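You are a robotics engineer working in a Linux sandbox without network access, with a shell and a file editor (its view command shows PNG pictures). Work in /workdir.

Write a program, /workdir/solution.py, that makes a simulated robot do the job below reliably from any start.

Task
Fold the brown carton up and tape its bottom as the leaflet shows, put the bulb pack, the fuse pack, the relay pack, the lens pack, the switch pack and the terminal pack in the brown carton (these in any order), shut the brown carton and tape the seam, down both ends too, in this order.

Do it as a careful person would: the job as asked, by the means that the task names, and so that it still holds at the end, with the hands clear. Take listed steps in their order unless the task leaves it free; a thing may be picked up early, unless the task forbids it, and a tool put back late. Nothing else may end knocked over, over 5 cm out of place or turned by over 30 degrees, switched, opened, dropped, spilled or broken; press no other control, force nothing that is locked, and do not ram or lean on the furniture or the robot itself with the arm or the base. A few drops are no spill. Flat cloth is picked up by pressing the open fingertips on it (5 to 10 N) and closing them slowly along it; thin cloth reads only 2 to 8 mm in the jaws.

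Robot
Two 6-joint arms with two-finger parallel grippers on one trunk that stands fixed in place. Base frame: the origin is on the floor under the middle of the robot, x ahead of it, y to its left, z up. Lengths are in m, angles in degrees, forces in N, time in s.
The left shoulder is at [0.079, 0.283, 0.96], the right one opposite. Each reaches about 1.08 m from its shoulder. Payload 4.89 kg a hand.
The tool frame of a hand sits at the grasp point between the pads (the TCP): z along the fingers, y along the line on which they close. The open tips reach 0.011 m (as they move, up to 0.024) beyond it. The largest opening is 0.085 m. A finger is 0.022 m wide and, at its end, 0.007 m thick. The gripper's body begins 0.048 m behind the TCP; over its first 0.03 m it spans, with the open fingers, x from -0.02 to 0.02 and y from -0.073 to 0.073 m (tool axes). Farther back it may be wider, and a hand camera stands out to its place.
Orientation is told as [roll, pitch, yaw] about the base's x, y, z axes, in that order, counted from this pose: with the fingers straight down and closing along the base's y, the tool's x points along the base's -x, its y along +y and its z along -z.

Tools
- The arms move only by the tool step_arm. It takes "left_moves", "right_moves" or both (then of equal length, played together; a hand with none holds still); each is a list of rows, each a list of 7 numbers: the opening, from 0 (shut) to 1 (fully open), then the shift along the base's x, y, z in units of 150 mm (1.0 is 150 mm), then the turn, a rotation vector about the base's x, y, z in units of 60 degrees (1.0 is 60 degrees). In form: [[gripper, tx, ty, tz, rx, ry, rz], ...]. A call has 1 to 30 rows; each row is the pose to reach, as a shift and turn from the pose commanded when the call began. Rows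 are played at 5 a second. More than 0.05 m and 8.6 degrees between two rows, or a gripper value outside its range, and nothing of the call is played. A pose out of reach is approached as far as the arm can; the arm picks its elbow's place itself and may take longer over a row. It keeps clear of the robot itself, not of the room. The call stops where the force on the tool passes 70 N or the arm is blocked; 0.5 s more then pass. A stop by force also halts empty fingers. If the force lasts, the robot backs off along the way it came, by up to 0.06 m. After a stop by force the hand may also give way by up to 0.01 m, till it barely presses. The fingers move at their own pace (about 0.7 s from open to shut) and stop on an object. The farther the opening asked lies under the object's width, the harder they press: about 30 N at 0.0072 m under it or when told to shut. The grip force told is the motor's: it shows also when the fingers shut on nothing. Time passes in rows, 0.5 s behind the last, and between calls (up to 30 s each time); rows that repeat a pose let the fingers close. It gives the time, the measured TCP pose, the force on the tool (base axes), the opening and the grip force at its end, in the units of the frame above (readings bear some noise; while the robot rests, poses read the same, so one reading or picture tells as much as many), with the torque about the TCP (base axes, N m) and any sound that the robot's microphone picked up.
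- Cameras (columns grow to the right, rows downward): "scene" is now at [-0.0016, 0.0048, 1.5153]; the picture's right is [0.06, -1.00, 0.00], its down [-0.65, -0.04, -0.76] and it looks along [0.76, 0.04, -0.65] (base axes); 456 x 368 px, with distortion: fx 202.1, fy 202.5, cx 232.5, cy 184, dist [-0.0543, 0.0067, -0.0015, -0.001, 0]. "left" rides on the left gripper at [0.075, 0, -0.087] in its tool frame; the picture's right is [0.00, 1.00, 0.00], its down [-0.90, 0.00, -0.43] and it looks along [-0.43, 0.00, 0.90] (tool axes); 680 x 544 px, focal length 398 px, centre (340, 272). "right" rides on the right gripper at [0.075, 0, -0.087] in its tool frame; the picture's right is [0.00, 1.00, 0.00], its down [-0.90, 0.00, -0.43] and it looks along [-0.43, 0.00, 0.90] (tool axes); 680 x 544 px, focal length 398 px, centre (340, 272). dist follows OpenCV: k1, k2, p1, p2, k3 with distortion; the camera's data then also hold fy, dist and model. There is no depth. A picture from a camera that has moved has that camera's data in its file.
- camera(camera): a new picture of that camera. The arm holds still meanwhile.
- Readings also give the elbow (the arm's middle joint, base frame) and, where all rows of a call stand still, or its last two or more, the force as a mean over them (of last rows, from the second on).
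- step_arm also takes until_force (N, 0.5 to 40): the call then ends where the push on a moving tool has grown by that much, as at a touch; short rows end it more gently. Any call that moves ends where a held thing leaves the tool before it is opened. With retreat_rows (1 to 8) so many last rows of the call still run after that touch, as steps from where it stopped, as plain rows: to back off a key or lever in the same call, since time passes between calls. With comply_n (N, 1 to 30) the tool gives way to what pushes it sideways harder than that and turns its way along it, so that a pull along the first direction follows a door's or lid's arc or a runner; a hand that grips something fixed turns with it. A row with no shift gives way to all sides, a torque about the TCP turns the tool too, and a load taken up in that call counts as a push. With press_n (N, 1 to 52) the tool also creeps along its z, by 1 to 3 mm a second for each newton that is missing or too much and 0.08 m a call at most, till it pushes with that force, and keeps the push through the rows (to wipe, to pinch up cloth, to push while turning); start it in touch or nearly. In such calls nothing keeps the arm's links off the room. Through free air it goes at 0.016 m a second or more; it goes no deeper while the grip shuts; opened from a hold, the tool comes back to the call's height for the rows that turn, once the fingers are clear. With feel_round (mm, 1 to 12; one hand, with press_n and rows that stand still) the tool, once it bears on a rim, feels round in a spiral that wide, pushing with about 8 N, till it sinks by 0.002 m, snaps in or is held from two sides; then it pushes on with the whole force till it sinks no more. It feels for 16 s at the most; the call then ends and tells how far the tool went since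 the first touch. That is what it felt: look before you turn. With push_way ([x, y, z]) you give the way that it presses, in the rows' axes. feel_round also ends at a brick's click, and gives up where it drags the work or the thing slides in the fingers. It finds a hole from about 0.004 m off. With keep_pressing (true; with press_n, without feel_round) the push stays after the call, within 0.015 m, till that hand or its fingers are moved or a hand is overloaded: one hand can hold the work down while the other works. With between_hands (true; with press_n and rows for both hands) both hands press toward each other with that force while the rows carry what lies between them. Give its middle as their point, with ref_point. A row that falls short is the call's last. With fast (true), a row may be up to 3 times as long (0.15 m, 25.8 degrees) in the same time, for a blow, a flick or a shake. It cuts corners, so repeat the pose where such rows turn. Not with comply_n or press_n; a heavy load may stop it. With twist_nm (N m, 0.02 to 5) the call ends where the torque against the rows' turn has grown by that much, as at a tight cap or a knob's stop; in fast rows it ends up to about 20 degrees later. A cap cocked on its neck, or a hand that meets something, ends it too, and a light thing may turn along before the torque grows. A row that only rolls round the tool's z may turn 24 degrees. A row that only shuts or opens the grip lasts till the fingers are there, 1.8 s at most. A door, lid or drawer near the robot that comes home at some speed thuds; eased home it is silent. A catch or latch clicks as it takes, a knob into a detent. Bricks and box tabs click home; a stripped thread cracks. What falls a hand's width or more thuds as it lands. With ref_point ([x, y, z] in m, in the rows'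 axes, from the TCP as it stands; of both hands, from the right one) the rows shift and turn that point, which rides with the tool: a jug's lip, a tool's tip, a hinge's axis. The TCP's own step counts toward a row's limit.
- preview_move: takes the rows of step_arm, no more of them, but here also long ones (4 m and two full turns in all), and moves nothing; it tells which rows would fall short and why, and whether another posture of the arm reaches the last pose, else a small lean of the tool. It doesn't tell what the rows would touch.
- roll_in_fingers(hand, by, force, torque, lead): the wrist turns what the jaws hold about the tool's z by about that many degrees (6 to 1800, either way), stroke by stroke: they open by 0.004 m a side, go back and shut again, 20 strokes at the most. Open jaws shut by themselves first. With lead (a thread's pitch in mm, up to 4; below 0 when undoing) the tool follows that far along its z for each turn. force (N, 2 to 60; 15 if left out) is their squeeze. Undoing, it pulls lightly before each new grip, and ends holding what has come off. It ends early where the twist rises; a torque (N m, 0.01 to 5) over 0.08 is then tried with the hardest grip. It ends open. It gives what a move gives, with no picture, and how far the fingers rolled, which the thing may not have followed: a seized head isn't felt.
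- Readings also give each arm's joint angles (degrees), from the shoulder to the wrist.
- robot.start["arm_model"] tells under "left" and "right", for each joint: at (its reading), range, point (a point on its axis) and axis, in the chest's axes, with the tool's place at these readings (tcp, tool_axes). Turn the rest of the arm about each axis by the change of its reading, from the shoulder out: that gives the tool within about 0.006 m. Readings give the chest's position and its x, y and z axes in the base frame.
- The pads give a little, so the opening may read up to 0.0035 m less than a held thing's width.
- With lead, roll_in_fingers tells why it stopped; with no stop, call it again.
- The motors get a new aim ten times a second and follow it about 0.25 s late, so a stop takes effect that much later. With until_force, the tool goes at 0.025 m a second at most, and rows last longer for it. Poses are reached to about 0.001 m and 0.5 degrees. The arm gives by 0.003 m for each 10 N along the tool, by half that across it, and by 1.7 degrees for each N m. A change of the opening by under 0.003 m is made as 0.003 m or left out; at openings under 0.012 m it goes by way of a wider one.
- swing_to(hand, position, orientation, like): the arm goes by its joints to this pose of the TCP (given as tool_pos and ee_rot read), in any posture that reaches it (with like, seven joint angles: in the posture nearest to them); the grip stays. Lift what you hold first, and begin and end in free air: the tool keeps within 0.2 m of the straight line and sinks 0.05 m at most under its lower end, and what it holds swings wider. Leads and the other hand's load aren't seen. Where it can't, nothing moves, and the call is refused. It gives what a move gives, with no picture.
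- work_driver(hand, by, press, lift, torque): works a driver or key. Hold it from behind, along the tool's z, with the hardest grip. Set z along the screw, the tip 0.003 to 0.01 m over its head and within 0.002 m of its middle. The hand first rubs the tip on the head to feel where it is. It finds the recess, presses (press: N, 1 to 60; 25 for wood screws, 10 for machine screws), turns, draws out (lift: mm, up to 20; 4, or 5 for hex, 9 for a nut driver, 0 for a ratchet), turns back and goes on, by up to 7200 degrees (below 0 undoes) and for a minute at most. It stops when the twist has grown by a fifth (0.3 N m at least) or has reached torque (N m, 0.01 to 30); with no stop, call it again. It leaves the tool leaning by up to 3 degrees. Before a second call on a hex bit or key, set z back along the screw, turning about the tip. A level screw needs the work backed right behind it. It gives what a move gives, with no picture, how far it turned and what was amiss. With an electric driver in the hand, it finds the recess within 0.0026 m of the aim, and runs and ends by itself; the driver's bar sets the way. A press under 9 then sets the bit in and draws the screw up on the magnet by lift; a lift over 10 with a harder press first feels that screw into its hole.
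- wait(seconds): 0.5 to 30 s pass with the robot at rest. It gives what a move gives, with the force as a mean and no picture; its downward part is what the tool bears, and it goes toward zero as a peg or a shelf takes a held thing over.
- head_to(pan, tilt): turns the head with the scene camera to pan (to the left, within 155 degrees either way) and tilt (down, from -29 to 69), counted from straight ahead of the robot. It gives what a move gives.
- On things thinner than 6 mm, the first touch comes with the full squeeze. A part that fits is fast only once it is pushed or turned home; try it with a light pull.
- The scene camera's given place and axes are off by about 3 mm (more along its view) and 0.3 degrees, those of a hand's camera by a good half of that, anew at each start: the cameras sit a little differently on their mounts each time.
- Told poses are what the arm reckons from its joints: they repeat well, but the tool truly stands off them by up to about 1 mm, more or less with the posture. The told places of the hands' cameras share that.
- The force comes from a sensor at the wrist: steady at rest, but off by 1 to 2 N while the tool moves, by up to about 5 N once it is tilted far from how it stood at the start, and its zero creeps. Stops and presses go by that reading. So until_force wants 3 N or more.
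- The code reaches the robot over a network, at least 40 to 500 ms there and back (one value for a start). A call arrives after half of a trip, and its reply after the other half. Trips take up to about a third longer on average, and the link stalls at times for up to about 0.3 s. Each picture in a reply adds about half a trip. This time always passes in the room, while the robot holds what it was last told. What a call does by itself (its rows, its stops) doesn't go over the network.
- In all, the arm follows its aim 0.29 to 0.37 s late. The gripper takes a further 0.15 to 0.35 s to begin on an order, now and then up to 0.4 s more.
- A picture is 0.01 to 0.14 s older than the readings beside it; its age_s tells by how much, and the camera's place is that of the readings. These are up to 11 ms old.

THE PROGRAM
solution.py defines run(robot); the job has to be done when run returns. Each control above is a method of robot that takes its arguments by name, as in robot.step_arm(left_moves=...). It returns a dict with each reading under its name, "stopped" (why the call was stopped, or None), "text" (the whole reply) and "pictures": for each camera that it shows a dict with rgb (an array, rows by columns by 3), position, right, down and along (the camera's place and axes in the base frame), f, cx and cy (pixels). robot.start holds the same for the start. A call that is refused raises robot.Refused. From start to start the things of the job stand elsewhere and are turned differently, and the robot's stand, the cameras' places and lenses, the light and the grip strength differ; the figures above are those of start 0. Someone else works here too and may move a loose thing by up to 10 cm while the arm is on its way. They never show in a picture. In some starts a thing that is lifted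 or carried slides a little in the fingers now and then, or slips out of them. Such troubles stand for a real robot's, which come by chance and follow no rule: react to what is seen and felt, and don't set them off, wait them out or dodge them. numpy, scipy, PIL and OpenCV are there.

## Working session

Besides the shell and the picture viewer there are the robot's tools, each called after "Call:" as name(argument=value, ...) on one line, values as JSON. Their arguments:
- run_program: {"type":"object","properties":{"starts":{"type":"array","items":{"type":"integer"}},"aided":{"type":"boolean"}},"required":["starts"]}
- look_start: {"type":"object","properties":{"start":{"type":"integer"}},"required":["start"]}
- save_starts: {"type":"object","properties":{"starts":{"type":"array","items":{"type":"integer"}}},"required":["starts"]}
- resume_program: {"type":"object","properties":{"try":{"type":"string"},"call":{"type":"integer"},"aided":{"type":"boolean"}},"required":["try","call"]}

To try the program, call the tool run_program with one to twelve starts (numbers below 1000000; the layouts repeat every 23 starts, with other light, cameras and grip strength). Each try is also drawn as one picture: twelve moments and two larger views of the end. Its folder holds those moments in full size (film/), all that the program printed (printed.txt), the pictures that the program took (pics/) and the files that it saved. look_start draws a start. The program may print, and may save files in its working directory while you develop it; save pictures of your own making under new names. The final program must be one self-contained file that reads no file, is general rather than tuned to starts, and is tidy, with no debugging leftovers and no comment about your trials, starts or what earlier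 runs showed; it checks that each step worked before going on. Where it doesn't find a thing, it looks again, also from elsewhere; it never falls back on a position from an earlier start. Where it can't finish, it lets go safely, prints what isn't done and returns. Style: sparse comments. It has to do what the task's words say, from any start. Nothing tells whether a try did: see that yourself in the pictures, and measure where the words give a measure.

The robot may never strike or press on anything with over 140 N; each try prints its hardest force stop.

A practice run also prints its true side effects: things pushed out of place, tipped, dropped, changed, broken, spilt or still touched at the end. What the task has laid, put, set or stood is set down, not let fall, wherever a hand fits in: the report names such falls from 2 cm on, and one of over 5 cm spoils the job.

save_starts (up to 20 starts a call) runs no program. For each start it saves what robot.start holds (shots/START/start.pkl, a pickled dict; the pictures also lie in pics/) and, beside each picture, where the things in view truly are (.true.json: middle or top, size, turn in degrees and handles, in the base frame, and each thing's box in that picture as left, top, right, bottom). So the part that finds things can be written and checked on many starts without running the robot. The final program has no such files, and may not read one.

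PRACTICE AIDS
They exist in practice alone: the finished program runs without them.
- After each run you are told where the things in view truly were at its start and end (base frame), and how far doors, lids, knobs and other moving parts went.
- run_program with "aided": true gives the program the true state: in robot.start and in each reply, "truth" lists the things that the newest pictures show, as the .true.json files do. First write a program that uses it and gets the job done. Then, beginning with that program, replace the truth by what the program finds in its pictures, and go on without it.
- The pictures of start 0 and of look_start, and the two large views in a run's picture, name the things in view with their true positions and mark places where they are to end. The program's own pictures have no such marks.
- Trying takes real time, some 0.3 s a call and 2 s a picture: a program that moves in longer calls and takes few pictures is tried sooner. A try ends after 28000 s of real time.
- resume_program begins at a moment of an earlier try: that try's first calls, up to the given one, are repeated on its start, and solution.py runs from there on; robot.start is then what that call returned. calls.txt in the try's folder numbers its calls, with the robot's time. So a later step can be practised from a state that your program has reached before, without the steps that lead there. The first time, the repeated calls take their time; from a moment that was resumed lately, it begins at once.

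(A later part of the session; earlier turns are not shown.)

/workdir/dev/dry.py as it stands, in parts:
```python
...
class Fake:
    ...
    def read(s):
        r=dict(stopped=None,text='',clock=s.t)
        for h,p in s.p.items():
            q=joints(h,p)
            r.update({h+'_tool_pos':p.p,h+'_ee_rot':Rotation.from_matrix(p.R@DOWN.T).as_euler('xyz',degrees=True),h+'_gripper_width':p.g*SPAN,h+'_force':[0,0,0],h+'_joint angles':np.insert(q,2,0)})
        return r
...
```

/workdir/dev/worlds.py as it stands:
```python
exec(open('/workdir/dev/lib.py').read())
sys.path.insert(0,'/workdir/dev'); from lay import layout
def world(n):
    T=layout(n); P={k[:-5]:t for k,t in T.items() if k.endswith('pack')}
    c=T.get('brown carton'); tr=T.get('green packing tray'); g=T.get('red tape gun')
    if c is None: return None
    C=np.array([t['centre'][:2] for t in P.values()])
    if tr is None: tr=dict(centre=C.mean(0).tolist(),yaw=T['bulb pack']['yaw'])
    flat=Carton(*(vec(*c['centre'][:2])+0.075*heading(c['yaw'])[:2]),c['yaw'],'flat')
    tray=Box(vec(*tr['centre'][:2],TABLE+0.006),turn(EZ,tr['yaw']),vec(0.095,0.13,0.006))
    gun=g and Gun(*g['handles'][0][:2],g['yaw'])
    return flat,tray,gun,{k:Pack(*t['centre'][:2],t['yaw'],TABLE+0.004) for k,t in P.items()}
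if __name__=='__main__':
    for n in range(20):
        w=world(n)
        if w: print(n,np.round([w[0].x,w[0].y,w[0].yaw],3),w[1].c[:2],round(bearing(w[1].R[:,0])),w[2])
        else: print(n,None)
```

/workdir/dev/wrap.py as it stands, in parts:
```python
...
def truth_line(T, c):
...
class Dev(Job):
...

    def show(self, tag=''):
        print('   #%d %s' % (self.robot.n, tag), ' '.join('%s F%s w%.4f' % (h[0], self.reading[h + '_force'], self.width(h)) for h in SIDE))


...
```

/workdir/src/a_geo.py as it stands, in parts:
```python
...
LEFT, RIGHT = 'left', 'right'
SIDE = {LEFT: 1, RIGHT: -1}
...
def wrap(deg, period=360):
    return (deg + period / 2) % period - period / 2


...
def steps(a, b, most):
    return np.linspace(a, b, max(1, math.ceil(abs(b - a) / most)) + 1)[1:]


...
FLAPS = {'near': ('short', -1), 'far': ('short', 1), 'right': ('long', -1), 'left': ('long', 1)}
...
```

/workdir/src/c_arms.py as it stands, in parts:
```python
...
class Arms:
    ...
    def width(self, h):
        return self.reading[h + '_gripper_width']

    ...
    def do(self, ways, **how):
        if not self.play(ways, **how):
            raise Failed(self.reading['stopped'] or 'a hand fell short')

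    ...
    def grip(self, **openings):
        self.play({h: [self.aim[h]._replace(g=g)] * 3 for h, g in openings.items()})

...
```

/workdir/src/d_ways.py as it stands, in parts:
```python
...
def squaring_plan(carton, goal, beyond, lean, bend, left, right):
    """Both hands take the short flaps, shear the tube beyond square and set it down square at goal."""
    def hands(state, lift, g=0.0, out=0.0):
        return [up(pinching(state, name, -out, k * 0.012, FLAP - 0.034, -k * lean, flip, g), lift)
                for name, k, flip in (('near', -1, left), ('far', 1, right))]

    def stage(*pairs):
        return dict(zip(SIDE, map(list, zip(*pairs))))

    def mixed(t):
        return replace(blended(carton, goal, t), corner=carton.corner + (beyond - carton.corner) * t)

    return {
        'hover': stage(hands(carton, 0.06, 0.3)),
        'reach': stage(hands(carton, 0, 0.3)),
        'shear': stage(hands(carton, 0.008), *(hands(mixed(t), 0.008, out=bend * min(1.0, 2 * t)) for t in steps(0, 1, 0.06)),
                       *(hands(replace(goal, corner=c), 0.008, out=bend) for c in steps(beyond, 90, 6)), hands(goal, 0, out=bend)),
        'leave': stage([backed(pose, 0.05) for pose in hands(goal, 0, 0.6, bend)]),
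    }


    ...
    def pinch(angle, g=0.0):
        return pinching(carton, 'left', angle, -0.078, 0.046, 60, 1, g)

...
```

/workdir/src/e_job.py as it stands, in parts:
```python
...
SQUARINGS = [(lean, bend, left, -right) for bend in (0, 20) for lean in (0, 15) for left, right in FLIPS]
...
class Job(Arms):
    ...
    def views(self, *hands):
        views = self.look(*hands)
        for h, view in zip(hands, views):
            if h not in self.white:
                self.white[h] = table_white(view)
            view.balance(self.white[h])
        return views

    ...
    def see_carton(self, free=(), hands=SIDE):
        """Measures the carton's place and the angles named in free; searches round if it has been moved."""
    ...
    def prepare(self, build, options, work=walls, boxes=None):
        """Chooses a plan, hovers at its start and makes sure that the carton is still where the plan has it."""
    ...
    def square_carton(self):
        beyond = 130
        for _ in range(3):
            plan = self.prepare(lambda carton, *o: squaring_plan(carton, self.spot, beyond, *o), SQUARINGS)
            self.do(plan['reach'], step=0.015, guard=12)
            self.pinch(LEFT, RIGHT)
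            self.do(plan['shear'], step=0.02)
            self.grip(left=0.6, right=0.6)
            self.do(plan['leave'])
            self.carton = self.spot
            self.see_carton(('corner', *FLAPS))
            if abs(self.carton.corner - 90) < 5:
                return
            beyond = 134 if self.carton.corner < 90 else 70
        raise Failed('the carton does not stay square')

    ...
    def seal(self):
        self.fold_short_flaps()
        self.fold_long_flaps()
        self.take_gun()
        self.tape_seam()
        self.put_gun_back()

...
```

```bash
cd /workdir; cat src/b_see.py; cat dev/lib.py; cat dev/dry.py; ls dev runs/034_start0 | head -80
```

```text
# ---------------------------------------------------------------- seeing

CORNERS = np.array(list(itertools.product((-1, 1), repeat=3)), float)
EDGES = np.array([(i, j) for i in range(8) for j in range(i) if np.abs(CORNERS[i] - CORNERS[j]).sum() == 2])
MAP_STEP, MAP_X, MAP_Y = 0.002, (0.45, 1.25), (-0.95, 0.6)
MAP = np.stack(np.meshgrid(np.arange(*MAP_X, MAP_STEP), np.arange(*MAP_Y, MAP_STEP), indexing='ij'), axis=-1)


def tints(rgb):
    """Lightness, warmth and greenness of white-balanced colours."""
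    r, g, b = np.moveaxis(rgb, -1, 0)
    total = r + g + b + 0.08
    return np.stack([total / 3, (r - b) / total, (g - (r + b) / 2) / total], axis=-1).astype(np.float32)


class View:
    """A hand camera's picture with the pixels that the robot hides marked."""

    def __init__(self, picture, balls):
        self.eye = vec(*picture['position'])
        self.R = np.column_stack([picture['right'], picture['down'], picture['along']])
        self.f, self.centre = picture['f'], vec(picture['cx'], picture['cy'])
        self.rgb = cv2.GaussianBlur(np.asarray(picture['rgb'], np.float32), (0, 0), 0.7)
        self.tint = None
        self.open = np.zeros(self.rgb.shape[:2], np.uint8)
        self.open[2:-2, 2:-2] = 1
        ring = np.array([heading(a) for a in range(0, 360, 30)])
        for *p, r in balls:
            ray = vec(*p) - self.eye
            if ray @ self.R[:, 2] > r:
                rim = self.project(p + ring @ frame(ray, self.R[:, 0]).T * (r * 1.15 + 0.002))
                cv2.fillConvexPoly(self.open, np.clip(rim, -3000, 3000).astype(np.int32), 0)

    def balance(self, white):
        self.tint = tints(self.rgb / white)

    def project(self, points):
        d = (points - self.eye) @ self.R
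        return self.centre + self.f * d[..., :2] / np.maximum(d[..., 2:], 0.005)

    def on_plane(self, pixels, z):
        rays = np.concatenate([(pixels - self.centre) / self.f, np.ones_like(pixels[..., :1])], axis=-1) @ self.R.T
        return self.eye + rays * (z - self.eye[2]) / np.minimum(rays[..., 2:], -1e-3)

    def sample(self, image, pixels):
        pixels = pixels.astype(np.float32)
        return cv2.remap(image, pixels[..., 0], pixels[..., 1], cv2.INTER_LINEAR)

    def outline(self, boxes):
        mask = np.zeros_like(self.open)
        for box in boxes:
            corners = np.clip(self.project(box.c + (CORNERS * box.half) @ box.R.T), -5000, 5000)
            cv2.fillConvexPoly(mask, cv2.convexHull(np.rint(corners * 16).astype(np.int32)), 1, shift=4)
        return mask

    def from_above(self, image, z, hidden=()):
        """The image laid on the level z of the map, and where it is valid."""
        pixels = self.project(np.dstack([MAP, np.full(MAP.shape[:2], z)]))
        return self.sample(image, pixels), self.sample(self.open & (1 - self.outline(hidden)), pixels) > 0


def blocked(eye, points, boxes):
    hit = np.zeros(len(points), bool)
    rays = eye - points
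    rays /= np.linalg.norm(rays, axis=1, keepdims=True)
    for box in boxes:
        start, way = (points + rays * 0.0015 - box.c) @ box.R, rays @ box.R + 1e-9
        a, b = (-box.half - start) / way, (box.half - start) / way
        hit |= np.maximum(np.minimum(a, b).max(axis=1), 0) < np.maximum(a, b).min(axis=1)
    return hit


def edge_points(boxes, spacing):
    """Points along the boxes' longer edges, with their directions."""
    points, ways = [], []
    for box in boxes:
        corners = box.c + (CORNERS * box.half) @ box.R.T
        for a, b in corners[EDGES]:
            length = math.dist(a, b)
            count = int(length / spacing + 0.501) if length > 0.015 else 0
            points += [a + (b - a) * (i + 0.5) / count for i in range(count)]
            ways += [(b - a) / length] * count
    return np.array(points), np.array(ways)


def contrast_profiles(view, boxes, points, ways, reach, hidden, edge):
    """For each visible edge point: its normal in the picture and how well each shift along that fits."""
    pixels = view.project(points)
    normals = (view.project(points + ways * 0.001) - pixels)[:, ::-1] * (1, -1)
    normals /= np.linalg.norm(normals, axis=1, keepdims=True) + 1e-9
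    seen = (view.sample(view.open, pixels[None])[0] > 0) & ~blocked(view.eye, points, list(boxes) + list(hidden))
    pixels, normals = pixels[seen], normals[seen]
    if not seen.any():
        return seen, normals, np.zeros((0, 2 * reach + 1)), np.zeros(0, bool)
    filled = view.sample(view.outline(boxes), np.stack([pixels + normals * 2.2, pixels - normals * 2.2]))
    normals[filled[0] > filled[1]] *= -1
    rim = filled[0] != filled[1]
    line = pixels[:, None] + normals[:, None] * np.arange(-reach - 2, reach + 3)[:, None]
    tint, valid = view.sample(view.tint, line), view.sample(view.open, line) > 0
    tint[..., 0] = 0.25 * np.log(tint[..., 0] + 0.12)
    change = (tint[:, :-4] + tint[:, 1:-3] - tint[:, 3:-1] - tint[:, 4:]) / 2
    score = np.tanh(np.linalg.norm(change, axis=2) / 0.12)
    if edge is not None:
        # card is warmer than the table, but not than the floor in front of it
        rim &= view.on_plane(pixels + normals * 4, TABLE)[:, 0] > edge + 0.003
        score = np.where(rim[:, None], np.tanh(np.maximum(change[..., 1], 0) / 0.06), 0.3 * score)
    return seen, normals, score * (valid[:, :-4] & valid[:, 4:]), rim


def fit(views, thing, spans, rounds=4, hidden=(), edge=None, spacing=0.012):
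    """Shifts the named fields of thing, within spans, till its edges meet those in the pictures.

    Returns the thing and the mean fit of its outline, from 0 to 1."""
    names, span = list(spans), vec(*spans.values())
    draws = np.random.default_rng(0).uniform(-1, 1, (min(4000, 40 ** len(span)), len(span)))
    draws[0] = 0
    quality = 0.0
    for _ in range(rounds):
        boxes = thing.boxes()
        points, ways = edge_points(boxes, spacing)
        moved = [edge_points(replace(thing, **{n: getattr(thing, n) + s * 0.01}).boxes(), spacing)[0] for n, s in zip(names, span)]
        total, rims = np.zeros(len(draws)), []
        for view in views:
            slopes = np.stack([view.project(m) - view.project(points) for m in moved], axis=2) * 100
            inside = view.sample(view.open, view.project(points)[None])[0] > 0
            if not inside.any():
                continue
            reach = int(np.clip(np.percentile(np.linalg.norm(slopes[inside], axis=1).sum(axis=1), 90), 8, 120))
            seen, normals, score, rim = contrast_profiles(view, boxes, points, ways, reach, hidden, edge)
            if seen.any():
                shifts = draws @ np.einsum('ni,nij->jn', normals, slopes[seen])
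                smooth = gaussian_filter1d(score, max(0.8, reach / 14), axis=1, mode='constant')
                at = np.clip(shifts + reach, 0, 2 * reach - 0.001)
                rows, low = np.arange(len(score)), at.astype(int)
                total += (smooth[rows, low] * (1 + low - at) + smooth[rows, low + 1] * (at - low)).sum(axis=1)
                rims.append((score[rim], low[:, rim]))
        best = int(total.argmax())
        thing = replace(thing, **{n: float(getattr(thing, n) + d) for n, d in zip(names, draws[best] * span)})
        slack = np.arange(-2, 4)[:, None]
        found = [s[np.arange(len(s)), np.clip(low[best] + slack, 0, s.shape[1] - 1)].max(axis=0) for s, low in rims]
        quality = float(sum(v.sum() for v in found) / (sum(len(v) for v in found) + 3))
        span = span / 2.5
    return thing, quality


def fit_carton(views, guess, edge, far, free=()):
    """The carton within far of the guess, with the angles named in free fitted as well."""
    place = dict(x=far, y=far, yaw=far * 400)
    carton, _ = fit(views, guess, {**place, 'corner': 14} if 'corner' in free else place, 3, edge=edge)
    for name in FLAPS:
        if name in free:
            carton, _ = fit(views, carton, {name: 22}, 2, edge=edge)
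    return fit(views, carton, dict(x=0.003, y=0.003, yaw=1.5, **dict.fromkeys(free, 3)), 3, edge=edge)


def outline_fit(views, carton, edge):
    return fit(views, carton, dict(x=0.004, y=0.004, yaw=1), 2, edge=edge)[1]


def largest(mask, opening=3):
    mask = cv2.morphologyEx(mask.astype(np.uint8), cv2.MORPH_OPEN, np.ones((opening, opening), np.uint8))
    count, labels, stats, _ = cv2.connectedComponentsWithStats(mask)
    return [labels == i for i in 1 + np.argsort(-stats[1:, cv2.CC_STAT_AREA])[:min(6, count - 1)]]


def rectangle(mask):
    """Middle, long side's heading, length and width of the rectangle round a patch of the map."""
    middle, (a, b), angle = cv2.minAreaRect(MAP[mask].astype(np.float32))
    return vec(*middle, 0), wrap(angle if a > b else angle + 90, 180), max(a, b), min(a, b)


def table_white(view):
    rgb, valid = view.from_above(view.rgb, TABLE)
    rgb = rgb[valid & (MAP[..., 0] > 0.7) & (MAP[..., 0] < 1.0) & (MAP[..., 1] < 0.15)]
    tint = tints(rgb / 128)
    grey = (np.abs(tint[:, 1] - 0.02) < 0.1) & (np.abs(tint[:, 2]) < 0.05) & (tint[:, 0] > 0.4)
    if grey.sum() < 500:
        raise Failed('the table was not seen')
    return np.median(rgb[grey], axis=0)


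def top_map(views, z, hidden=()):
    """The tints of the views laid on the level z; each place from the camera that is nearest above it."""
    out, nearest = np.full((*MAP.shape[:2], 3), np.nan, np.float32), np.full(MAP.shape[:2], 9.0)
    for view in views:
        tint, valid = view.from_above(view.tint, z, hidden)
        distance = np.linalg.norm(MAP - view.eye[:2], axis=2)
        valid &= distance < nearest
        out[valid], nearest[valid] = tint[valid], distance[valid]
    return np.moveaxis(out, -1, 0)


def find_table(views):
    """The front edge's x and the top's left end."""
    light, warm, green = top_map(views, TABLE)
    patches = largest((np.abs(warm) < 0.06) & (np.abs(green) < 0.035) & (light > 0.45), 5)
    if not patches or patches[0].sum() < 20000:
        return None
    grey = patches[0]
    fronts = MAP[grey.argmax(axis=0), 0, 0][grey.sum(axis=0) > 30]
    ends = MAP[0, grey.shape[1] - 1 - grey[:, ::-1].argmax(axis=1), 1][grey.sum(axis=1) > 30]
    return float(np.percentile(fronts, 35)), float(np.percentile(ends, 60))


def find_tray(views, top):
    light, warm, green = top_map(views, TABLE + 0.008)
    for patch in largest(top & (green > 0.06) & (warm > -0.1) & (warm < 0.12)):
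        middle, yaw, length, width = rectangle(patch)
        if abs(length - 0.26) < 0.035 and abs(width - 0.19) < 0.035:
            return Box(middle + EZ * (TABLE + 0.006), turn(EZ, yaw), vec(0.13, 0.095, 0.006))


def find_flat_carton(views, top, edge):
    light, warm, green = top_map(views, TABLE + 0.008)
    card = top & (warm > 0.11) & (warm < 0.32) & (np.abs(green) < 0.04)
    for patch in largest(cv2.morphologyEx(card.astype(np.uint8), cv2.MORPH_CLOSE, np.ones((3, 3))), 11):
        middle, yaw, length, width = rectangle(patch)
        if 0.3 < length < 0.42 and 0.17 < width < 0.3:
            guess = Carton(*middle[:2], wrap(yaw + 90, 180) - 90, 'flat')
            carton, quality = fit(views, guess, dict(x=0.04, y=0.04, yaw=8), edge=edge)
            if quality > 0.6:
                return carton


def fit_gun(views, guess, far):
    handle, quality = fit(views, Handle(guess.x, guess.y, guess.yaw), dict(x=far, y=far, yaw=far * 500), 4, guess.boxes()[1:], spacing=0.006)
    return Gun(handle.x, handle.y, handle.yaw), quality


def find_gun(views, top):
    """The gun from its long red handle, with the roll beyond one end and to the left of it."""
    for view in views:
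        light, warm, green = top_map([view], TABLE + 0.04)
        for patch in largest(top & (warm > 0.12) & (green < -0.075)):
            middle, yaw, length, width = rectangle(patch)
            if 0.1 < length < 0.16 and 0.015 < width < 0.055:
                for way in (yaw, yaw + 180):
                    roll = np.linalg.norm(MAP - (middle + turn(EZ, way) @ ROLL)[:2], axis=2) < 0.045
                    if (warm[roll] > 0.08).mean() > 0.75 and (green[roll] < -0.035).mean() > 0.25:
                        gun, quality = fit_gun(views, Gun(*middle[:2], wrap(way)), 0.015)
                        if quality > 0.6:
                            return gun


PACK_TINTS = {
    'bulb': lambda light, warm, green: (warm > 0.25) & (green > 0.05),
    'fuse': lambda light, warm, green: (warm > 0.25) & (green < -0.13),
    'relay': lambda light, warm, green: warm < -0.16,
    'lens': lambda light, warm, green: (warm > 0.33) & (green > -0.13) & (green < 0.05),
    'switch': lambda light, warm, green: (light < 0.4) & (np.abs(green) < 0.035) & (np.abs(warm) < 0.1),
    'terminal': lambda light, warm, green: (light > 1.25) & (np.abs(warm) < 0.09) & (np.abs(green) < 0.04),
}


def floor_at(tray, x, y):
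    inside = (np.abs((vec(x, y, 0) - tray.c) @ tray.R)[:2] < tray.half[:2]).all()
    return TABLE + 0.004 * inside


def fit_pack(views, guesses, hidden):
    rough = [fit(views, g, dict(x=0.014, y=0.014, yaw=25), 2, hidden, spacing=0.005) for g in guesses]
    best = max(rough, key=lambda found: found[1])[0]
    return fit(views, best, dict(x=0.003, y=0.003, yaw=6), 2, hidden, spacing=0.005)


def find_packs(views, names, top, tray, hidden):
    """The named packs by their colours; each may stand on any of its sides."""
    tint = top_map(views, TABLE + 0.038, hidden)
    found = {}
    for name in names:
        share = cv2.blur((PACK_TINTS[name](*tint) & top).astype(np.float32), (21, 21))
        for _ in range(3):
            x, y = MAP[np.unravel_index(share.argmax(), share.shape)]
            if share.max() < 0.15:
                break
            floor, (a, b, c) = floor_at(tray, x, y), PACK
            pack, quality = fit_pack(views, [Pack(x, y, yaw, floor) for yaw in (0, 45, 90, 135)], hidden)
            if quality < 0.75:
                for size in ((a, c, b), (b, c, a)):
                    other = fit_pack(views, [Pack(x, y, yaw, floor, size) for yaw in (0, 45, 90, 135)], hidden)
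                    if other[1] > quality + 0.08:
                        pack, quality = other
            if quality > 0.45:
                found[name] = pack
                break
            share[np.linalg.norm(MAP - (x, y), axis=2) < 0.04] = 0
    return found



def find_roller(view, hand, hold):
    """The hold with the roller where its tape is seen; the jaws fix the plane that it lies in."""
    ahead, _, across = (hand.R @ hold.R).T
    a, b = np.meshgrid(np.arange(-0.05, 0.05, 0.001), np.arange(-0.08, 0.08, 0.001), indexing='ij')
    pixels = view.project(hand.p + hand.R @ hold.roller + a[..., None] * ahead + b[..., None] * across)
    light, warm, green = np.moveaxis(view.sample(view.tint, pixels), -1, 0)
    tape = ((warm > 0.36) & (np.abs(green) < 0.09) & (view.sample(view.open, pixels) > 0)).astype(np.float32)
    pattern = np.full((26, 58), -1.0, np.float32)
    pattern[:18, 5:53] = 1
    score = cv2.matchTemplate(tape, pattern, cv2.TM_CCORR) / (pattern > 0).sum()
    i, j = np.unravel_index(score.argmax(), score.shape)
    if score[i, j] < 0.55:
        return None
    roller = hold.roller + hold.R @ vec(a[i + 18, 0] - ROLLER_RADIUS - 0.001, 0, b[0, j + 29] - 0.0005)
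    return gun_hold(90 - math.degrees(math.atan2(-roller[0], roller[2])) - 1.2)._replace(roller=roller)
import glob, json, sys, time
import numpy as np
from PIL import Image
np.set_printoptions(linewidth=200, suppress=True, precision=4)
for f in sorted(glob.glob('/workdir/src/[a-y]_*.py')):
    exec(compile(open(f).read(), f, 'exec'), globals())
def load(f):
    c = json.load(open(f.replace('.png', '.json')))
    c['rgb'] = np.array(Image.open(f).convert('RGB'))
    return c
def hand_of(c, g):
    R = np.column_stack([c['right'], c['down'], c['along']]) @ np.column_stack([(0, 1, 0), (-0.903, 0, -0.43), (-0.43, 0, 0.903)]).T
    return Pose(vec(*c['position']) - R @ vec(0.075, 0, -0.087), R, g)
def view(f, g=1, white=None):
    c = load(f); v = View(c, hand_balls(hand_of(c, g)))
    v.white = table_white(v) if white is None else white
    v.balance(v.white)
    return v
def draw(v, boxes, col=(0, 255, 0)):
    im = v.rgb.clip(0, 255).astype(np.uint8).copy()
    im[v.open == 0] = im[v.open == 0] // 2 + np.array([0, 0, 90], np.uint8)
    P, _ = edge_points(boxes, 0.003)
    for u in v.project(P[~blocked(v.eye, P, boxes)]):
        if abs(u).max() < 2000: cv2.circle(im, tuple(np.rint(u).astype(int)), 0, col, -1)
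    return im
import pickle
def rec_view(run, n):
    r = pickle.load(open('/workdir/runs/%s/view_%03d.pkl' % (run, n), 'rb'))
    v = View(r['pic'], r['balls']); v.balance(r['white']); v.rec = r
    return v
def sheet(ims, cols, scale=0.66, out='/tmp/m.png'):
    ims = [cv2.resize(i, None, fx=scale, fy=scale, interpolation=cv2.INTER_AREA) for i in ims]
    ims += [ims[0] * 0] * (-len(ims) % cols)
    Image.fromarray(np.vstack([np.hstack(ims[i:i + cols]) for i in range(0, len(ims), cols)])).save(out)
exec(open('/workdir/dev/worlds.py').read().split("if __name__")[0])
import pickle, traceback
EDGE={0:.676,2:.676,6:.676,9:.676,11:.584,12:.584,13:.63,16:.676,17:.676,1:.584,5:.584,7:.676,8:.63,10:.63,14:.676,15:.584,19:.63}
class Fake:
    Refused=type('Refused',(Exception,),{})
    def __init__(s):
        s.p={LEFT:Pose(vec(.7064,.3743,1.0026),DOWN,1),RIGHT:Pose(vec(.58,-.208,.968),DOWN,1)}; s.t=0; s.n=0; s.start=s.read(); s.bad=[]
    def read(s):
        r=dict(stopped=None,text='',clock=s.t)
        for h,p in s.p.items():
            q=joints(h,p)
            r.update({h+'_tool_pos':p.p,h+'_ee_rot':Rotation.from_matrix(p.R@DOWN.T).as_euler('xyz',degrees=True),h+'_gripper_width':p.g*SPAN,h+'_force':[0,0,0],h+'_joint angles':np.insert(q,2,0)})
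        return r
    def wait(s,seconds): s.t+=seconds; s.n+=1; return s.read()
    def step_arm(s,until_force=None,**m):
        s.n+=1
        for k,rows in m.items():
            h=k[:-6]; a=b=s.p[h]; assert 1<=len(rows)<=30
            for r in rows:
                c=Pose(a.p+vec(*r[1:4])*.15,Rotation.from_rotvec(np.radians(vec(*r[4:])*60)).as_matrix()@a.R,r[0])
                assert math.dist(b.p,c.p)<=.05 and np.linalg.norm(rotvec(c.R@b.R.T))<=8.6 and 0<=r[0]<=1,(r,)
                q=joints(h,c); q0=joints(h,b)
                if q is None or freedom(q)<-0.031 or (q<LIMITS[:,0]).any() or (q>LIMITS[:,1]).any() or abs(q-q0).max()>100: raise Failed('FAKE reach %s %s %s'%(h,c.p,q))
                b=c
            s.p[h]=b
        s.t+=len(rows)*.2+.5
        return s.read()
class Dry(Job):
    def check_pinch(s,*h): pass
    def check_gun(s): pass
    def check_pack(s,*a): pass
    def check_tape(s): pass
    def see_carton(s,free=(),hands=SIDE): s.view_of(s.carton.middle+EZ*.02,hands,.42)
    def stays(s,h): return True
    def see_gun(s,*a,**k): pass
    def see_pack(s,name,*a,**k): return s.packs[name]
    def views(s,*h): return [None]*len(h)
    def bear(s,stage,way,force): s.do(stage(0)); return 0
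    def force(s,h):
        s.k=getattr(s,'k',0)+1
        return -SIDE[h]*s.carton.e*10*((s.k-1)//2%2)
fit_gun=lambda v,g,far:(g,1)
find_roller=lambda v,p,hold:hold
def setup(n):
    if n==17:
        W=pickle.load(open('/workdir/dev/worlds.pkl','rb'))[17]; tray=Box(*W[2]); flat=Carton(.85,-.31,-90,'flat'); gun=Gun(*W[4]); packs=world(16)[3]
        packs={k:replace(p,x=p.x+.012,y=p.y+.022) for k,p in packs.items()}
    else: flat,tray,gun,packs=world(n)
    j=Dry(Fake()); j.edge=EDGE[n]; j.end=tray.c[1]+.165; j.tray=tray; j.carton=flat
    j.gun=j.gun_place=gun or Gun(j.edge+.115,flat.y-.3-.08*(n==13),10); j.true_packs=packs
    return j
if __name__=='__main__':
  for n in map(int,sys.argv[2].split(',')) if len(sys.argv)>2 else sorted(EDGE):
    j=setup(n); t0=time.time(); out=[]
    try:
        j.overview(SURVEYS[0])
        for st in sys.argv[1].split(','):
            getattr(j,st)(); out.append('%s(%.2f %.2f %d)'%(st[:4],j.carton.x-j.edge,j.carton.y,j.carton.yaw))
        print(n,'ok',*out[-4:],'t%.0f calls %d cpu %.0f'%(j.robot.t,j.robot.n,time.time()-t0))
    except Exception as e:
        print(n,'FAIL',*out[-2:],repr(e)[:120],[f.name+':%d'%f.lineno for f in traceback.extract_tb(e.__traceback__)][1:5])
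dev:
base.py
build
dbg.py
dry.py
e1.py
e10.py
e11.py
e12.py
e13.py
e14.py
e15.py
e16.py
e17.py
e18.py
e19.py
e2.py
e20.py
e21.py
e22.py
e23.py
e24.py
e25.py
e26.py
e27.py
e28.py
e29.py
e3.py
e4.py
e5.py
e6.py
e7.py
e8.py
e9.py
gun.py
kin.py
lay.py
lib.py
mk
mont.py
open1.py
ortho.py
trace.txt
worlds.pkl
worlds.py
wrap.py

runs/034_start0:
calls.txt
film
film.png
fit_030.pkl
fit_046.pkl
fit_063.pkl
fit_080.pkl
pics
printed.txt
solution.py
state_005.pkl
state_030.pkl
state_080.pkl
stay_011.pkl
stay_035.pkl
stay_052.pkl
stay_069.pkl
view_004.pkl
view_005.pkl
view_010.pkl
view_011.pkl
view_029.pkl
view_030.pkl
view_034.pkl
view_035.pkl
view_045.pkl
view_046.pkl
view_051.pkl
view_052.pkl
view_062.pkl
view_063.pkl
view_068.pkl
```

View /workdir/start0/pics/000_scene.png

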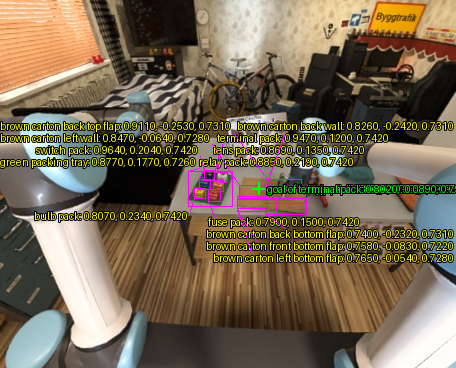

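```bash
cd /workdir; cat runs/034_start0/printed.txt; cat dev/e15.py; grep -n "def " dev/base.py | head -60; ls runs
```

```text
== #5 t11 stand_carton fla(0.8356 -0.1687 -96.5 c90 n0 f0 r0 l0)
   #11 stays q0.80
   #17 stopped in row 14 (left hand): the held thing left the tool; the commanded pose is now the measured one
   #30 see inv(0.7463 -0.1565 -47.6 c30 n0 f0 r0 l0) q0.91 err e-3.4 f0.1 yaw0.4 bbf=-0 fbf=1 lbf=0 ltf=-0 lw=32 rbf=-1
== #30 t85 square_carton inv(0.7463 -0.1565 -47.6 c30 n0 f0 r0 l0)
   #35 stays q0.79
   #46 see inv(0.7907 -0.1404 -43.4 c77 n0 f1 r0 l0) q0.85 err e3.1 f0.6 yaw0.6 bbf=-0 fbf=1 lbf=-0 ltf=-0 lw=80 rbf=0
   #52 stays q0.68
   #63 see inv(0.7886 -0.1416 -45.1 c82 n0 f2 r0 l0) q0.85 err e3.3 f-0.2 yaw-0.1 bbf=-0 fbf=1 lbf=-0 ltf=-0 lw=85 rbf=-0
   #69 stays q0.68
   #80 see inv(0.7852 -0.1432 -46.8 c84 n1 f1 r0 l0) q0.84 err e2.6 f-0.1 yaw0.2 bbf=-0 fbf=1 lbf=0 ltf=-0 lw=87 rbf=0
   #80 failed l F[1.1, 0.5, 0.0] w0.0851 r F[-0.9, -0.1, -2.4] w0.0848
  File "solution.py", line 1665, in script
    job.square_carton()
    ~~~~~~~~~~~~~~~~~^^
  File "solution.py", line 1642, in method
    return getattr(Job, name)(self, *a, **k)
           ~~~~~~~~~~~~~~~~~~^^^^^^^^^^^^^^^
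  File "solution.py", line 1351, in square_carton
    raise Failed('the carton does not stay square')
<run_path>.Failed: the carton does not stay square

== #80 t210 end inv(0.7852 -0.1432 -46.8 c84 n1 f1 r0 l0)

def run(robot):
    b = Bot(robot)
    H = hinges(things(b, 'right'))
    M = (vec(*H['lw']['centre']) + vec(*H['rw']['centre'])) / 2
    e = unit(vec(*H['lbf']['pivot']) - vec(*H['rbf']['pivot']))
    e = EY
    th = H['lw']['now']
    z = 0.964 - 0.034 + reach(0)
    L, R = short_grips(M, e, th, z, 0.08)
    b.both([(*L, 0.3)], [(*R, 0.3)])
    show(b, 'above', 'left'); show(b, 'above', 'right')
    L, R = short_grips(M, e, th, z)
    b.both([L], [R], step=0.015); state(b, 'in')
    b.both([(None, None, 0)] * 3, [(None, None, 0)] * 3); state(b, 'pinch')
    show(b, 'pinch', 'left')
    def to(th0, th1, lift=0.01):
        G = [short_grips(M, e, t, z + lift) for t in np.linspace(th0, th1, int(abs(th1 - th0) / 6) + 2)]
        b.both([g[0] for g in G], [g[1] for g in G], step=0.02)
        print('at', th1, b.last['left_force'], b.last['left_moment'], b.last['right_force'], b.last['right_moment'], extra(b))
    for t in (60, 90, 110, 130, 150, 130, 110, 90):
        to(th, t); th = t
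        if t in (90, 110, 130, 150): show(b, 'at', 'left')
    to(90, 90, 0)
    b.both([(None, None, 0.6)] * 4, [(None, None, 0.6)] * 4); state(b, 'open')
    show(b, 'open', 'left')
    b.both([(b.cmd['left'][0] + EZ * 0.1,)], [(b.cmd['right'][0] + EZ * 0.1,)])
    show(b, 'free', 'left')
    robot.wait(seconds=20)
    show(b, 'later', 'left')
11:def vec(*a):
15:def unit(v):
19:def turn(axis, deg):
23:def rpy(r, p, y):
27:def to_rpy(R):
31:def frame(z, y):
37:def rotvec(R):
42:    def __init__(s, robot):
48:    def pose(s, h):
51:    def force(s, h):
54:    def path(s, h, way, step, ang):
69:    def play(s, paths, **kw):
100:    def go(s, h, *way, step=0.04, ang=8, **kw):
103:    def both(s, left, right, step=0.04, ang=8, **kw):
106:    def look(s, cam):
112:def reach(g):
116:def sin(d):
120:def cos(d):
132:def joints(h, p, R, flip=False):
002_start1
003_start0
004_start0
005_start0
006_start0
007_start0
008_start0
009_start0
010_start0
011_start0
012_start0
013_start0
014_start0
015_start0
016_start0
017_start0
018_start0
019_start0
020_start0
021_start0
022_start0
023_start0
024_start0
025_start0
026_start0
027_start0
028_start0
029_start0
030_start0
031_start11
031_start12
031_start13
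031_start16
031_start17
031_start2
031_start6
031_start9
032_start0
033_start0
034_start0
```

View /workdir/runs/034_start0/film.png

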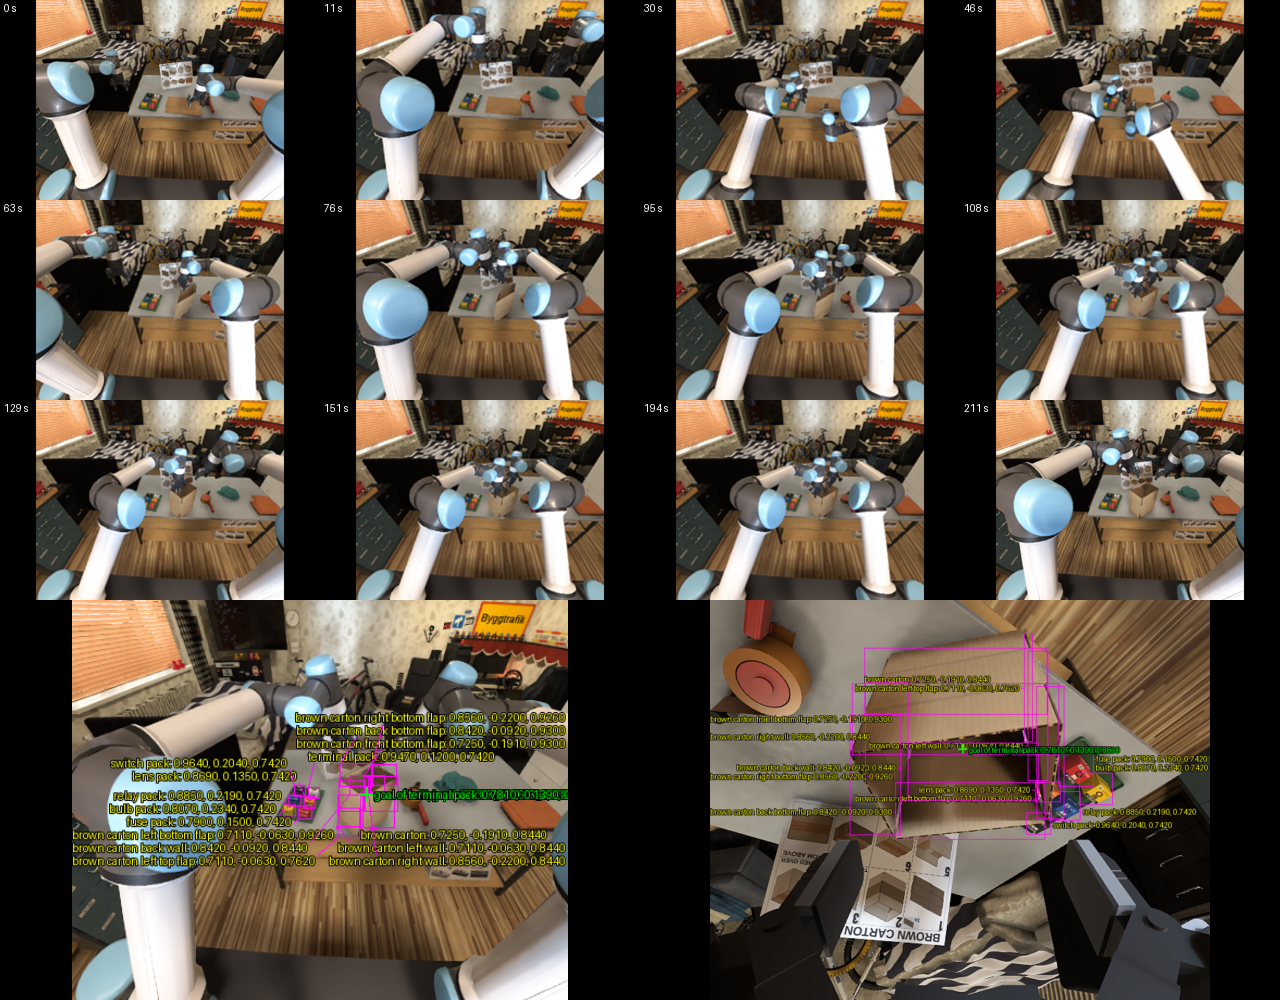

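```bash
cd /workdir; grep -l "short_grips" runs/*/solution.py | head; for r in 017 018 019; do echo == $r; head -c 2500 runs/${r}_start0/printed.txt; done; grep -n -A14 "def short_grips" dev/*.py | head -40
```

```text
runs/017_start0/solution.py
runs/018_start0/solution.py
runs/019_start0/solution.py
runs/020_start0/solution.py
runs/021_start0/solution.py
runs/022_start0/solution.py
runs/023_start0/solution.py
runs/024_start0/solution.py
runs/025_start0/solution.py
runs/026_start0/solution.py
== 017
above | ([0.72, -0.095, 0.844], -90.0, 90) bbf=-3.9 bw=149.5 fbf=0.5 lbf=0.7 lw=30.5 rbf=-0.0 rtf=-0.0 rw=30.5 
above | ([0.72, -0.095, 0.844], -90.0, 90) bbf=-3.9 bw=149.5 fbf=0.5 lbf=0.7 lw=30.5 rbf=-0.0 rtf=-0.0 rw=30.5 
in t42 L p[0.7489, -0.0317, 0.9542] F[0.1, -0.3, 0.4] w0.0253 R p[0.7714, -0.2865, 0.9542] F[0.2, -0.2, 0.3] w0.0259 
pinch t44 L p[0.749, -0.0311, 0.9537] F[0.5, 2.4, -0.1] w0.0035 R p[0.7712, -0.287, 0.9542] F[0.2, -2.9, 0.1] w0.0035 
pinch | ([0.72, -0.095, 0.844], -90.0, 90) bbf=-3.9 bw=148.8 fbf=0.1 lbf=0.3 ltf=-0.5 lw=31.2 rbf=0.4 rtf=-0.0 
at 60 [-0.5, 2.1, -1.1] [0.23, 0.03, -0.03] [0.1, -2.4, -0.1] [-0.15, -0.03, 0.02] []
at 90 [-0.6, 1.4, -0.5] [-0.01, 0.06, -0.07] [1.0, -1.1, -0.1] [-0.03, 0.01, -0.09] []
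at | ([0.683, -0.159, 0.854], -90.0, 90) bbf=-3.9 bw=89.9 fbf=0.1 lbf=0.3 lw=90.1 rbf=0.2 rtf=-0.0 rw=90.1 
at 110 [-0.9, 0.4, -1.2] [0.0, -0.03, -0.1] [1.0, -0.5, -0.2] [-0.01, 0.03, -0.1] []
at | ([0.687, -0.185, 0.854], -90.0, 90) bbf=-3.9 bw=69.9 fbf=0.1 lbf=0.0 ltf=-0.5 lw=110.1 rbf=-0.1 rw=110.1 
at 130 [-1.4, -0.7, -0.5] [-0.14, -0.08, -0.11] [1.0, 1.0, -0.8] [0.05, 0.07, -0.07] []
at | ([0.701, -0.208, 0.854], -90.0, 90) bbf=-3.9 bw=49.8 fbf=0.1 lbf=-0.1 ltf=-0.5 lw=130.2 rbf=-0.0 rw=130.2 
at 150 [-11.3, 4.6, -1.0] [0.5, 0.33, -0.83] [10.5, -4.7, -0.4] [-0.43, -0.44, -0.81] []
at | ([0.706, -0.214, 0.854], -90.0, 89) bbf=-3.9 bw=45.0 fbf=0.1 lbf=3.7 ltf=-0.5 lw=135.0 rbf=1.3 rw=135.0 
at 130 [-0.6, 0.5, -0.6] [-0.08, 0.16, -0.04] [0.4, -0.9, -1.0] [0.13, -0.19, -0.04] []
at | ([0.701, -0.208, 0.854], -90.0, 90) bbf=-3.9 bw=50.0 fbf=0.1 lbf=0.6 ltf=-0.5 lw=130.0 rbf=-0.2 rw=130.0 
at 110 [-0.1, -0.2, -1.0] [0.11, 0.01, -0.02] [0.2, -0.1, -0.7] [-0.05, -0.01, -0.02] []
at | ([0.687, -0.185, 0.854], -90.0, 90) bbf=-3.9 bw=70.1 fbf=0.1 lbf=0.2 ltf=-0.5 lw=109.9 rbf=0.2 rw=109.9 
at 90 [-0.5, 0.0, -0.2] [0.09, -0.05, 0.06] [0.1, -0.3, -1.0] [-0.09, 0.01, -0.04] []
at | ([0.683, -0.16, 0.854], -90.0, 90) bbf=-3.9 bw=89.7 fbf=0.1 lbf=0.1 ltf=-0.5 lw=90.3 rbf=0.2 rw=90.3 
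at 90 [0.2, -0.5, -0.1] [0.12, 0.05, 0.04] [0.4, 0.0, -0.1] [-0.01, 0.03, -0.08] []
open t64 L p[0.735, -0.0527, 0.9539] F[0.2, -0.3, 0.5] w0.0512 R p[0.785, -0.2665, 0.9547] F[0.1, -0.1, 0.0] w0.0512 
open | ([0.683, -0.159, 0.844], -90.0, 90) bbf=-3.9 bw=90.0 fbf=0.1 lbf=0.2 ltf=-0.5 lw=90.0 rbf=-0.0 rw=90.0 
free | ([0.683, -0.159, 0.844], -90.0, 90) bbf=-3.9 bw=90.0 fbf=0.1 lbf=0.2 ltf=-0.5 lw=90.0 rbf=-0.0 rw=90.0 
later | ([0.683, -0.159, 0.844], -90== 018
[[ 0.          1.         -0.        ]
 [ 0.93969262  0.         -0.34202014]
 [-0.34202014  0.         -0.93969262]]
to 45 t72 L p[0.7601, -0.0739, 0.952] F[1.1, 4.6, 1.0] w0.0339 R p[0.7601, -0.2435, 0.952] F[-0.3, -4.3, 0.3] w0.0339 
    | ([0.683, -0.157, 0.844], -90.0, 90) bbf=-3.9 bw=90.1 fbf=0.1 lbf=43.9 lw=89.9 rbf=41.9 rtf=-0.0 rw=89.9 
to 90 t74 L p[0.7603, -0.0948, 0.9206] F[0.0, 2.9, 3.7] w0.0346 R p[0.7601, -0.2226, 0.9203] F[-0.3, -3.1, 3.6] w0.0346 
    | ([0.683, -0.157, 0.844], -90.0, 90) bbf=-3.9 bw=90.1 fbf=0.1 lbf=82.9 lw=89.9 rbf=82.8 rtf=-0.0 rw=89.9 
to 10 t78 L p[0.7595, -0.0418, 0.9618] F[0.4, -0.3, -0.4] w0.0339 R p[0.7604, -0.2765, 0.9621] F[0.0, 0.2, -0.6] w0.0339 
    | ([0.683, -0.157, 0.844], -90.0, 90) bbf=-3.9 bw=90.1 fbf=0.1 lbf=41.8 ltf=-0.5 lw=89.9 rbf=41.8 rw=89.9 
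to 120 t82 L p[0.7597, -0.0954, 0.8979] F[0.4, 0.9, 4.3] w0.0346 R p[0.7599, -0.2222, 0.8982] F[0.1, -0.5, 4.0] w0.0346 
    | ([0.683, -0.157, 0.844], -90.0, 90) bbf=-3.9 bw=90.2 fbf=0.1 lbf=112.7 lw=89.8 rbf=113.7 rtf=-0.0 rw=89.8 
to 30 t85 L p[0.7605, -0.061, 0.9589] F[0.6, 0.1, -0.6] w0.0339 R p[0.7594, -0.2562, 0.9587] F[0.2, 0.2, -0.7] w0.0339 
    | ([0.683, -0.157, 0.844], -90.0, 90) bbf=-3.9 bw=90.2 fbf=0.1 lbf=58.8 lw=89.8 rbf=59.4 rtf=-0.0 rw=89.8 
to 140 t89 L p[0.7592, -0.0891, 0.8821] F[-0.2, -0.4, 3.8] w0.0339 R p[0.7596, -0.2287, 0.8829] F[1.1, 1.5, 3.0] w0.0339 
    | ([0.683, -0.157, 0.844], -90.0, 90) bbf=-3.9 bw=90.2 fbf=0.1 lbf=133.0 lw=89.8 rbf=134.9 rtf=-0.0 rw=89.8 
to 30 t93 L p[0.7597, -0.0612, 0.959] F[-0.2, 0.2, -0.6] w0.0339 R p[0.7594, -0.2559, 0.9592] F[0.4, 0.3, -0.9] w0.0339 
    | ([0.683, -0.157, 0.844], -90.0, 90) bbf=-3.9 bw=90.4 fbf=0.1 lbf=70.2 lw=89.6 rbf=71.1 rtf=-0.0 rw=89.6 
free | ([0.683, -0.157, 0.844], -90.0, 90) bbf=-3.9 bw=90.4 fbf=0.1 lbf=70.2 lw=89.6 rbf=71.1 rtf=-0.0 rw=89.6 
later | ([0.683, -0.157, 0.844], -90.0, 90) bbf=-3.9 bw=90.4 fbf=0.1 lbf=70.2 lw=89.6 rbf=71.1 rtf=-0.0 rw=89.6 
== 019
rest 30.5
at 90 0 [-0.6, 0.8, -1.1] [0.02, -0.08, -0.07] [0.7, -0.7, 0.1] [-0.04, 0.1, -0.05]
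held | ([0.684, -0.157, 0.848], -91.0, 90) bbf=-3.9 bw=90.5 fbf=0.5 lbf=0.2 lw=89.5 rbf=0.4 rtf=-0.0 rw=89.5 
rest 55.1
at 90 60 [-1.3, 0.0, -0.8] [-0.04, -0.06, -0.07] [1.3, 0.1, -0.7] [0.03, 0.06, -0.1]
at 90 60 [-1.3, 0.0, -1.0] [-0.02, -0.06, -0.08] [0.8, -0.2, -0.9] [0.08, 0.02, -0.09]
held | ([0.688, -0.172, 0.848], -81.0, 90) bbf=-3.9 bw=90.8 fbf=0.5 lbf=-0.2 ltf=-0.5 lw=89.2 rbf=0.4 rw=89.2 
rest 58.5
at 100 0 [-1.6, 0.4, -0.8] [0.09, -0.09, -0.05] [0.9, -0.3, -0.8] [-0.08, 0.02, -0.07]
held | ([0.74, -0.205, 0.847], -60.0, 90) bbf=-3.9 bw=81.0 fbf=0.5 lbf=0.5 ltf=-0.5 lw=99.0 rbf=0.1 rw=99.0 
rest 63.4
SHORT ['right hand out of reach, approached as far as the arm can: row 1 (row 1: joint 3 at its end (1 is at the shoulder); short by 0.008 m and 1.0 degrees)']
SHORT ['right hand out of reach, approached as far as the arm can: row 3 (row 3: joint 3 at its end (1 is at the shoulder); short by 0.014 m and 1.0 degrees)']
SHORT ['right hand out of reach, approached as far as the arm can: row 2 (row 2: joint 3 at its end (1 is at the shoulder); short by 0.017 m and 2.0 degrees)']
at 110 0 [-0.8, 0.2, -0.1] [-0.01, -0.12, 0.0] [0.4, -0.1, 0.0] [-0.02, 0.08, 0.01]
held | ([0.766, -0.177, 0.844], -37.0, 90) bbf=-3.9 bw=116.6 fbf=0.5 lbf=-0.4 lw=63.4 rbf=0.5 rtf=-0.0 rw=63.4 
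SHORT ['right hand out of reach, approached as far as the arm can: row 1 (row 1: joint 3 at its end (1 is at the shoulder); short by 0.031 m and 0.0 degrees)']
rest 63.4
SHORT ['right hand out of reach, approached as far as the arm can: row 1 (row 1: joint 3 at its end (1 is at the shoulder); short by 0.02 m and 2.0 degrees)']
SHORT ['right hand out of reach, approached as far as the arm can: row 2 (row 2: joint 3 at its end (1 is at the shoulder); short by 0.013 m and 1.0 degrees)']
SHORT ['right hand out of reach, approached as far as the arm can: row 1 (row 1: joint 3 at its end (1 is at the shoulder); short by 0.008 m and 1.0 degrees)']
at 120 0 [-0.4, -0.1, -0.5] [0.02, -0.07, 0.0] [0.2, -0.5, 0.0] [0.05, 0.05, 0.01]
held | ([0.766, -0.177, 0.844], -37.0, 90) bbf=-3.9 bw=116.6 fbf=0.5 lbf=-0.4 lw=63.4 rbf=0.5 rtf=-0.0 rw=63.4 
SHORT ['right hand out of reach, approached as far as the arm can: row 1 (row 1: joint 3 at its end (1 is at the shoulder); short by 0.031 m and 0.0 degrees)']
free | ([0.766, -0.177, 0.844], -37.0, 90) bbf=-3.9 bw=116.6 fbf=0.5 lbf=-0.4 lw=63.4 rbf=0.5 rtf=-0.0 rw=6dev/open1.py:13:def short_grips(M, e, th, z, back=0.0, sl=0.05, sr=0.10):
dev/open1.py-14-    f = np.cross(e, EZ)
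dev/open1.py-15-    d = -e * cos(th) + f * sin(th); n = e * sin(th) + f * cos(th)
dev/open1.py-16-    R = frame(-EZ, n)
dev/open1.py-17-    o = vec(M[0], M[1], z + back)
dev/open1.py-18-    return (o + e * 0.105 + d * (sl - 0.075) + n * CARD / 2, R), (o - e * 0.105 + d * (sr - 0.075) - n * CARD / 2, R)
dev/open1.py-19-
dev/open1.py-20-
dev/open1.py-21-def push(crease, out, alpha, rho, tau, g, gap=0.0):
dev/open1.py-22-    """Tool pose whose tips touch the outer face of a flap that leans in by alpha."""
dev/open1.py-23-    R = frame(-EZ * cos(tau) - out * sin(tau), np.cross(-EZ, out))
dev/open1.py-24-    along = EZ * cos(alpha) - out * sin(alpha)
dev/open1.py-25-    n = out * cos(alpha) + EZ * sin(alpha)
dev/open1.py-26-    tip = crease + along * rho + n * (CARD + gap + 0.011 * abs(R[:, 0] @ n))
dev/open1.py-27-    return tip - R[:, 2] * reach(g), R, g
```

```bash
cd /workdir; python3 - <<'EOF'
import re
s=open('src/d_ways.py').read()
s=s.replace("""        'shear': stage(hands(carton, 0.008), *(hands(mixed(t), 0.008, out=bend * min(1.0, 2 * t)) for t in steps(0, 1, 0.06)),
                       *(hands(replace(goal, corner=c), 0.008, out=bend) for c in steps(beyond, 90, 6)), hands(goal, 0, out=bend)),
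""","""        'shear': stage(hands(carton, 0.008), *(hands(mixed(t), 0.008, out=bend * min(1.0, 2 * t)) for t in steps(0, 1, 0.06))),
        'square': stage(*(hands(replace(goal, corner=c), 0.008, out=bend) for c in steps(beyond, 90, 6)), hands(goal, 0, out=bend)),
""")
open('src/d_ways.py','w').write(s)
s=open('src/e_job.py').read()
s=s.replace("""            self.do(plan['shear'], step=0.02)
""","""            self.do(plan['shear'], step=0.02)
            self.do(plan['square'], step=0.02)
""")
open('src/e_job.py','w').write(s)
s=open('dev/wrap.py').read()
s=s.replace("""    def show(self, tag=''):""","""    def peek(self, h=RIGHT, tag=''):
        self.views(h)
        print('   #%d peek %s' % (self.robot.n, tag), truth_line(self.robot.truth, self.carton), ' '.join('%s F%s w%.4f' % (h[0], self.reading[h + '_force'], self.width(h)) for h in SIDE))

    def show(self, tag=''):""")
open('dev/wrap.py','w').write(s)
EOF
cat > /tmp/s1.py <<'EOF'
def script(job):
    plan = job.prepare(lambda carton, *o: squaring_plan(carton, job.spot, 138, *o), SQUARINGS)
    job.do(plan['reach'], step=0.015, guard=12)
    job.pinch(LEFT, RIGHT)
    job.peek()
    job.do(plan['shear'], step=0.02)
    job.peek()
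    job.do(plan['square'], step=0.02)
    job.peek()
    job.grip(left=0.6, right=0.6)
    job.do(plan['leave'])
    job.carton = job.spot
    job.see_carton(('corner', *FLAPS))
    job.seal()
EOF
dev/build /tmp/s1.py 034_start0/state_030.pkl
```

```text
1680 lines
```

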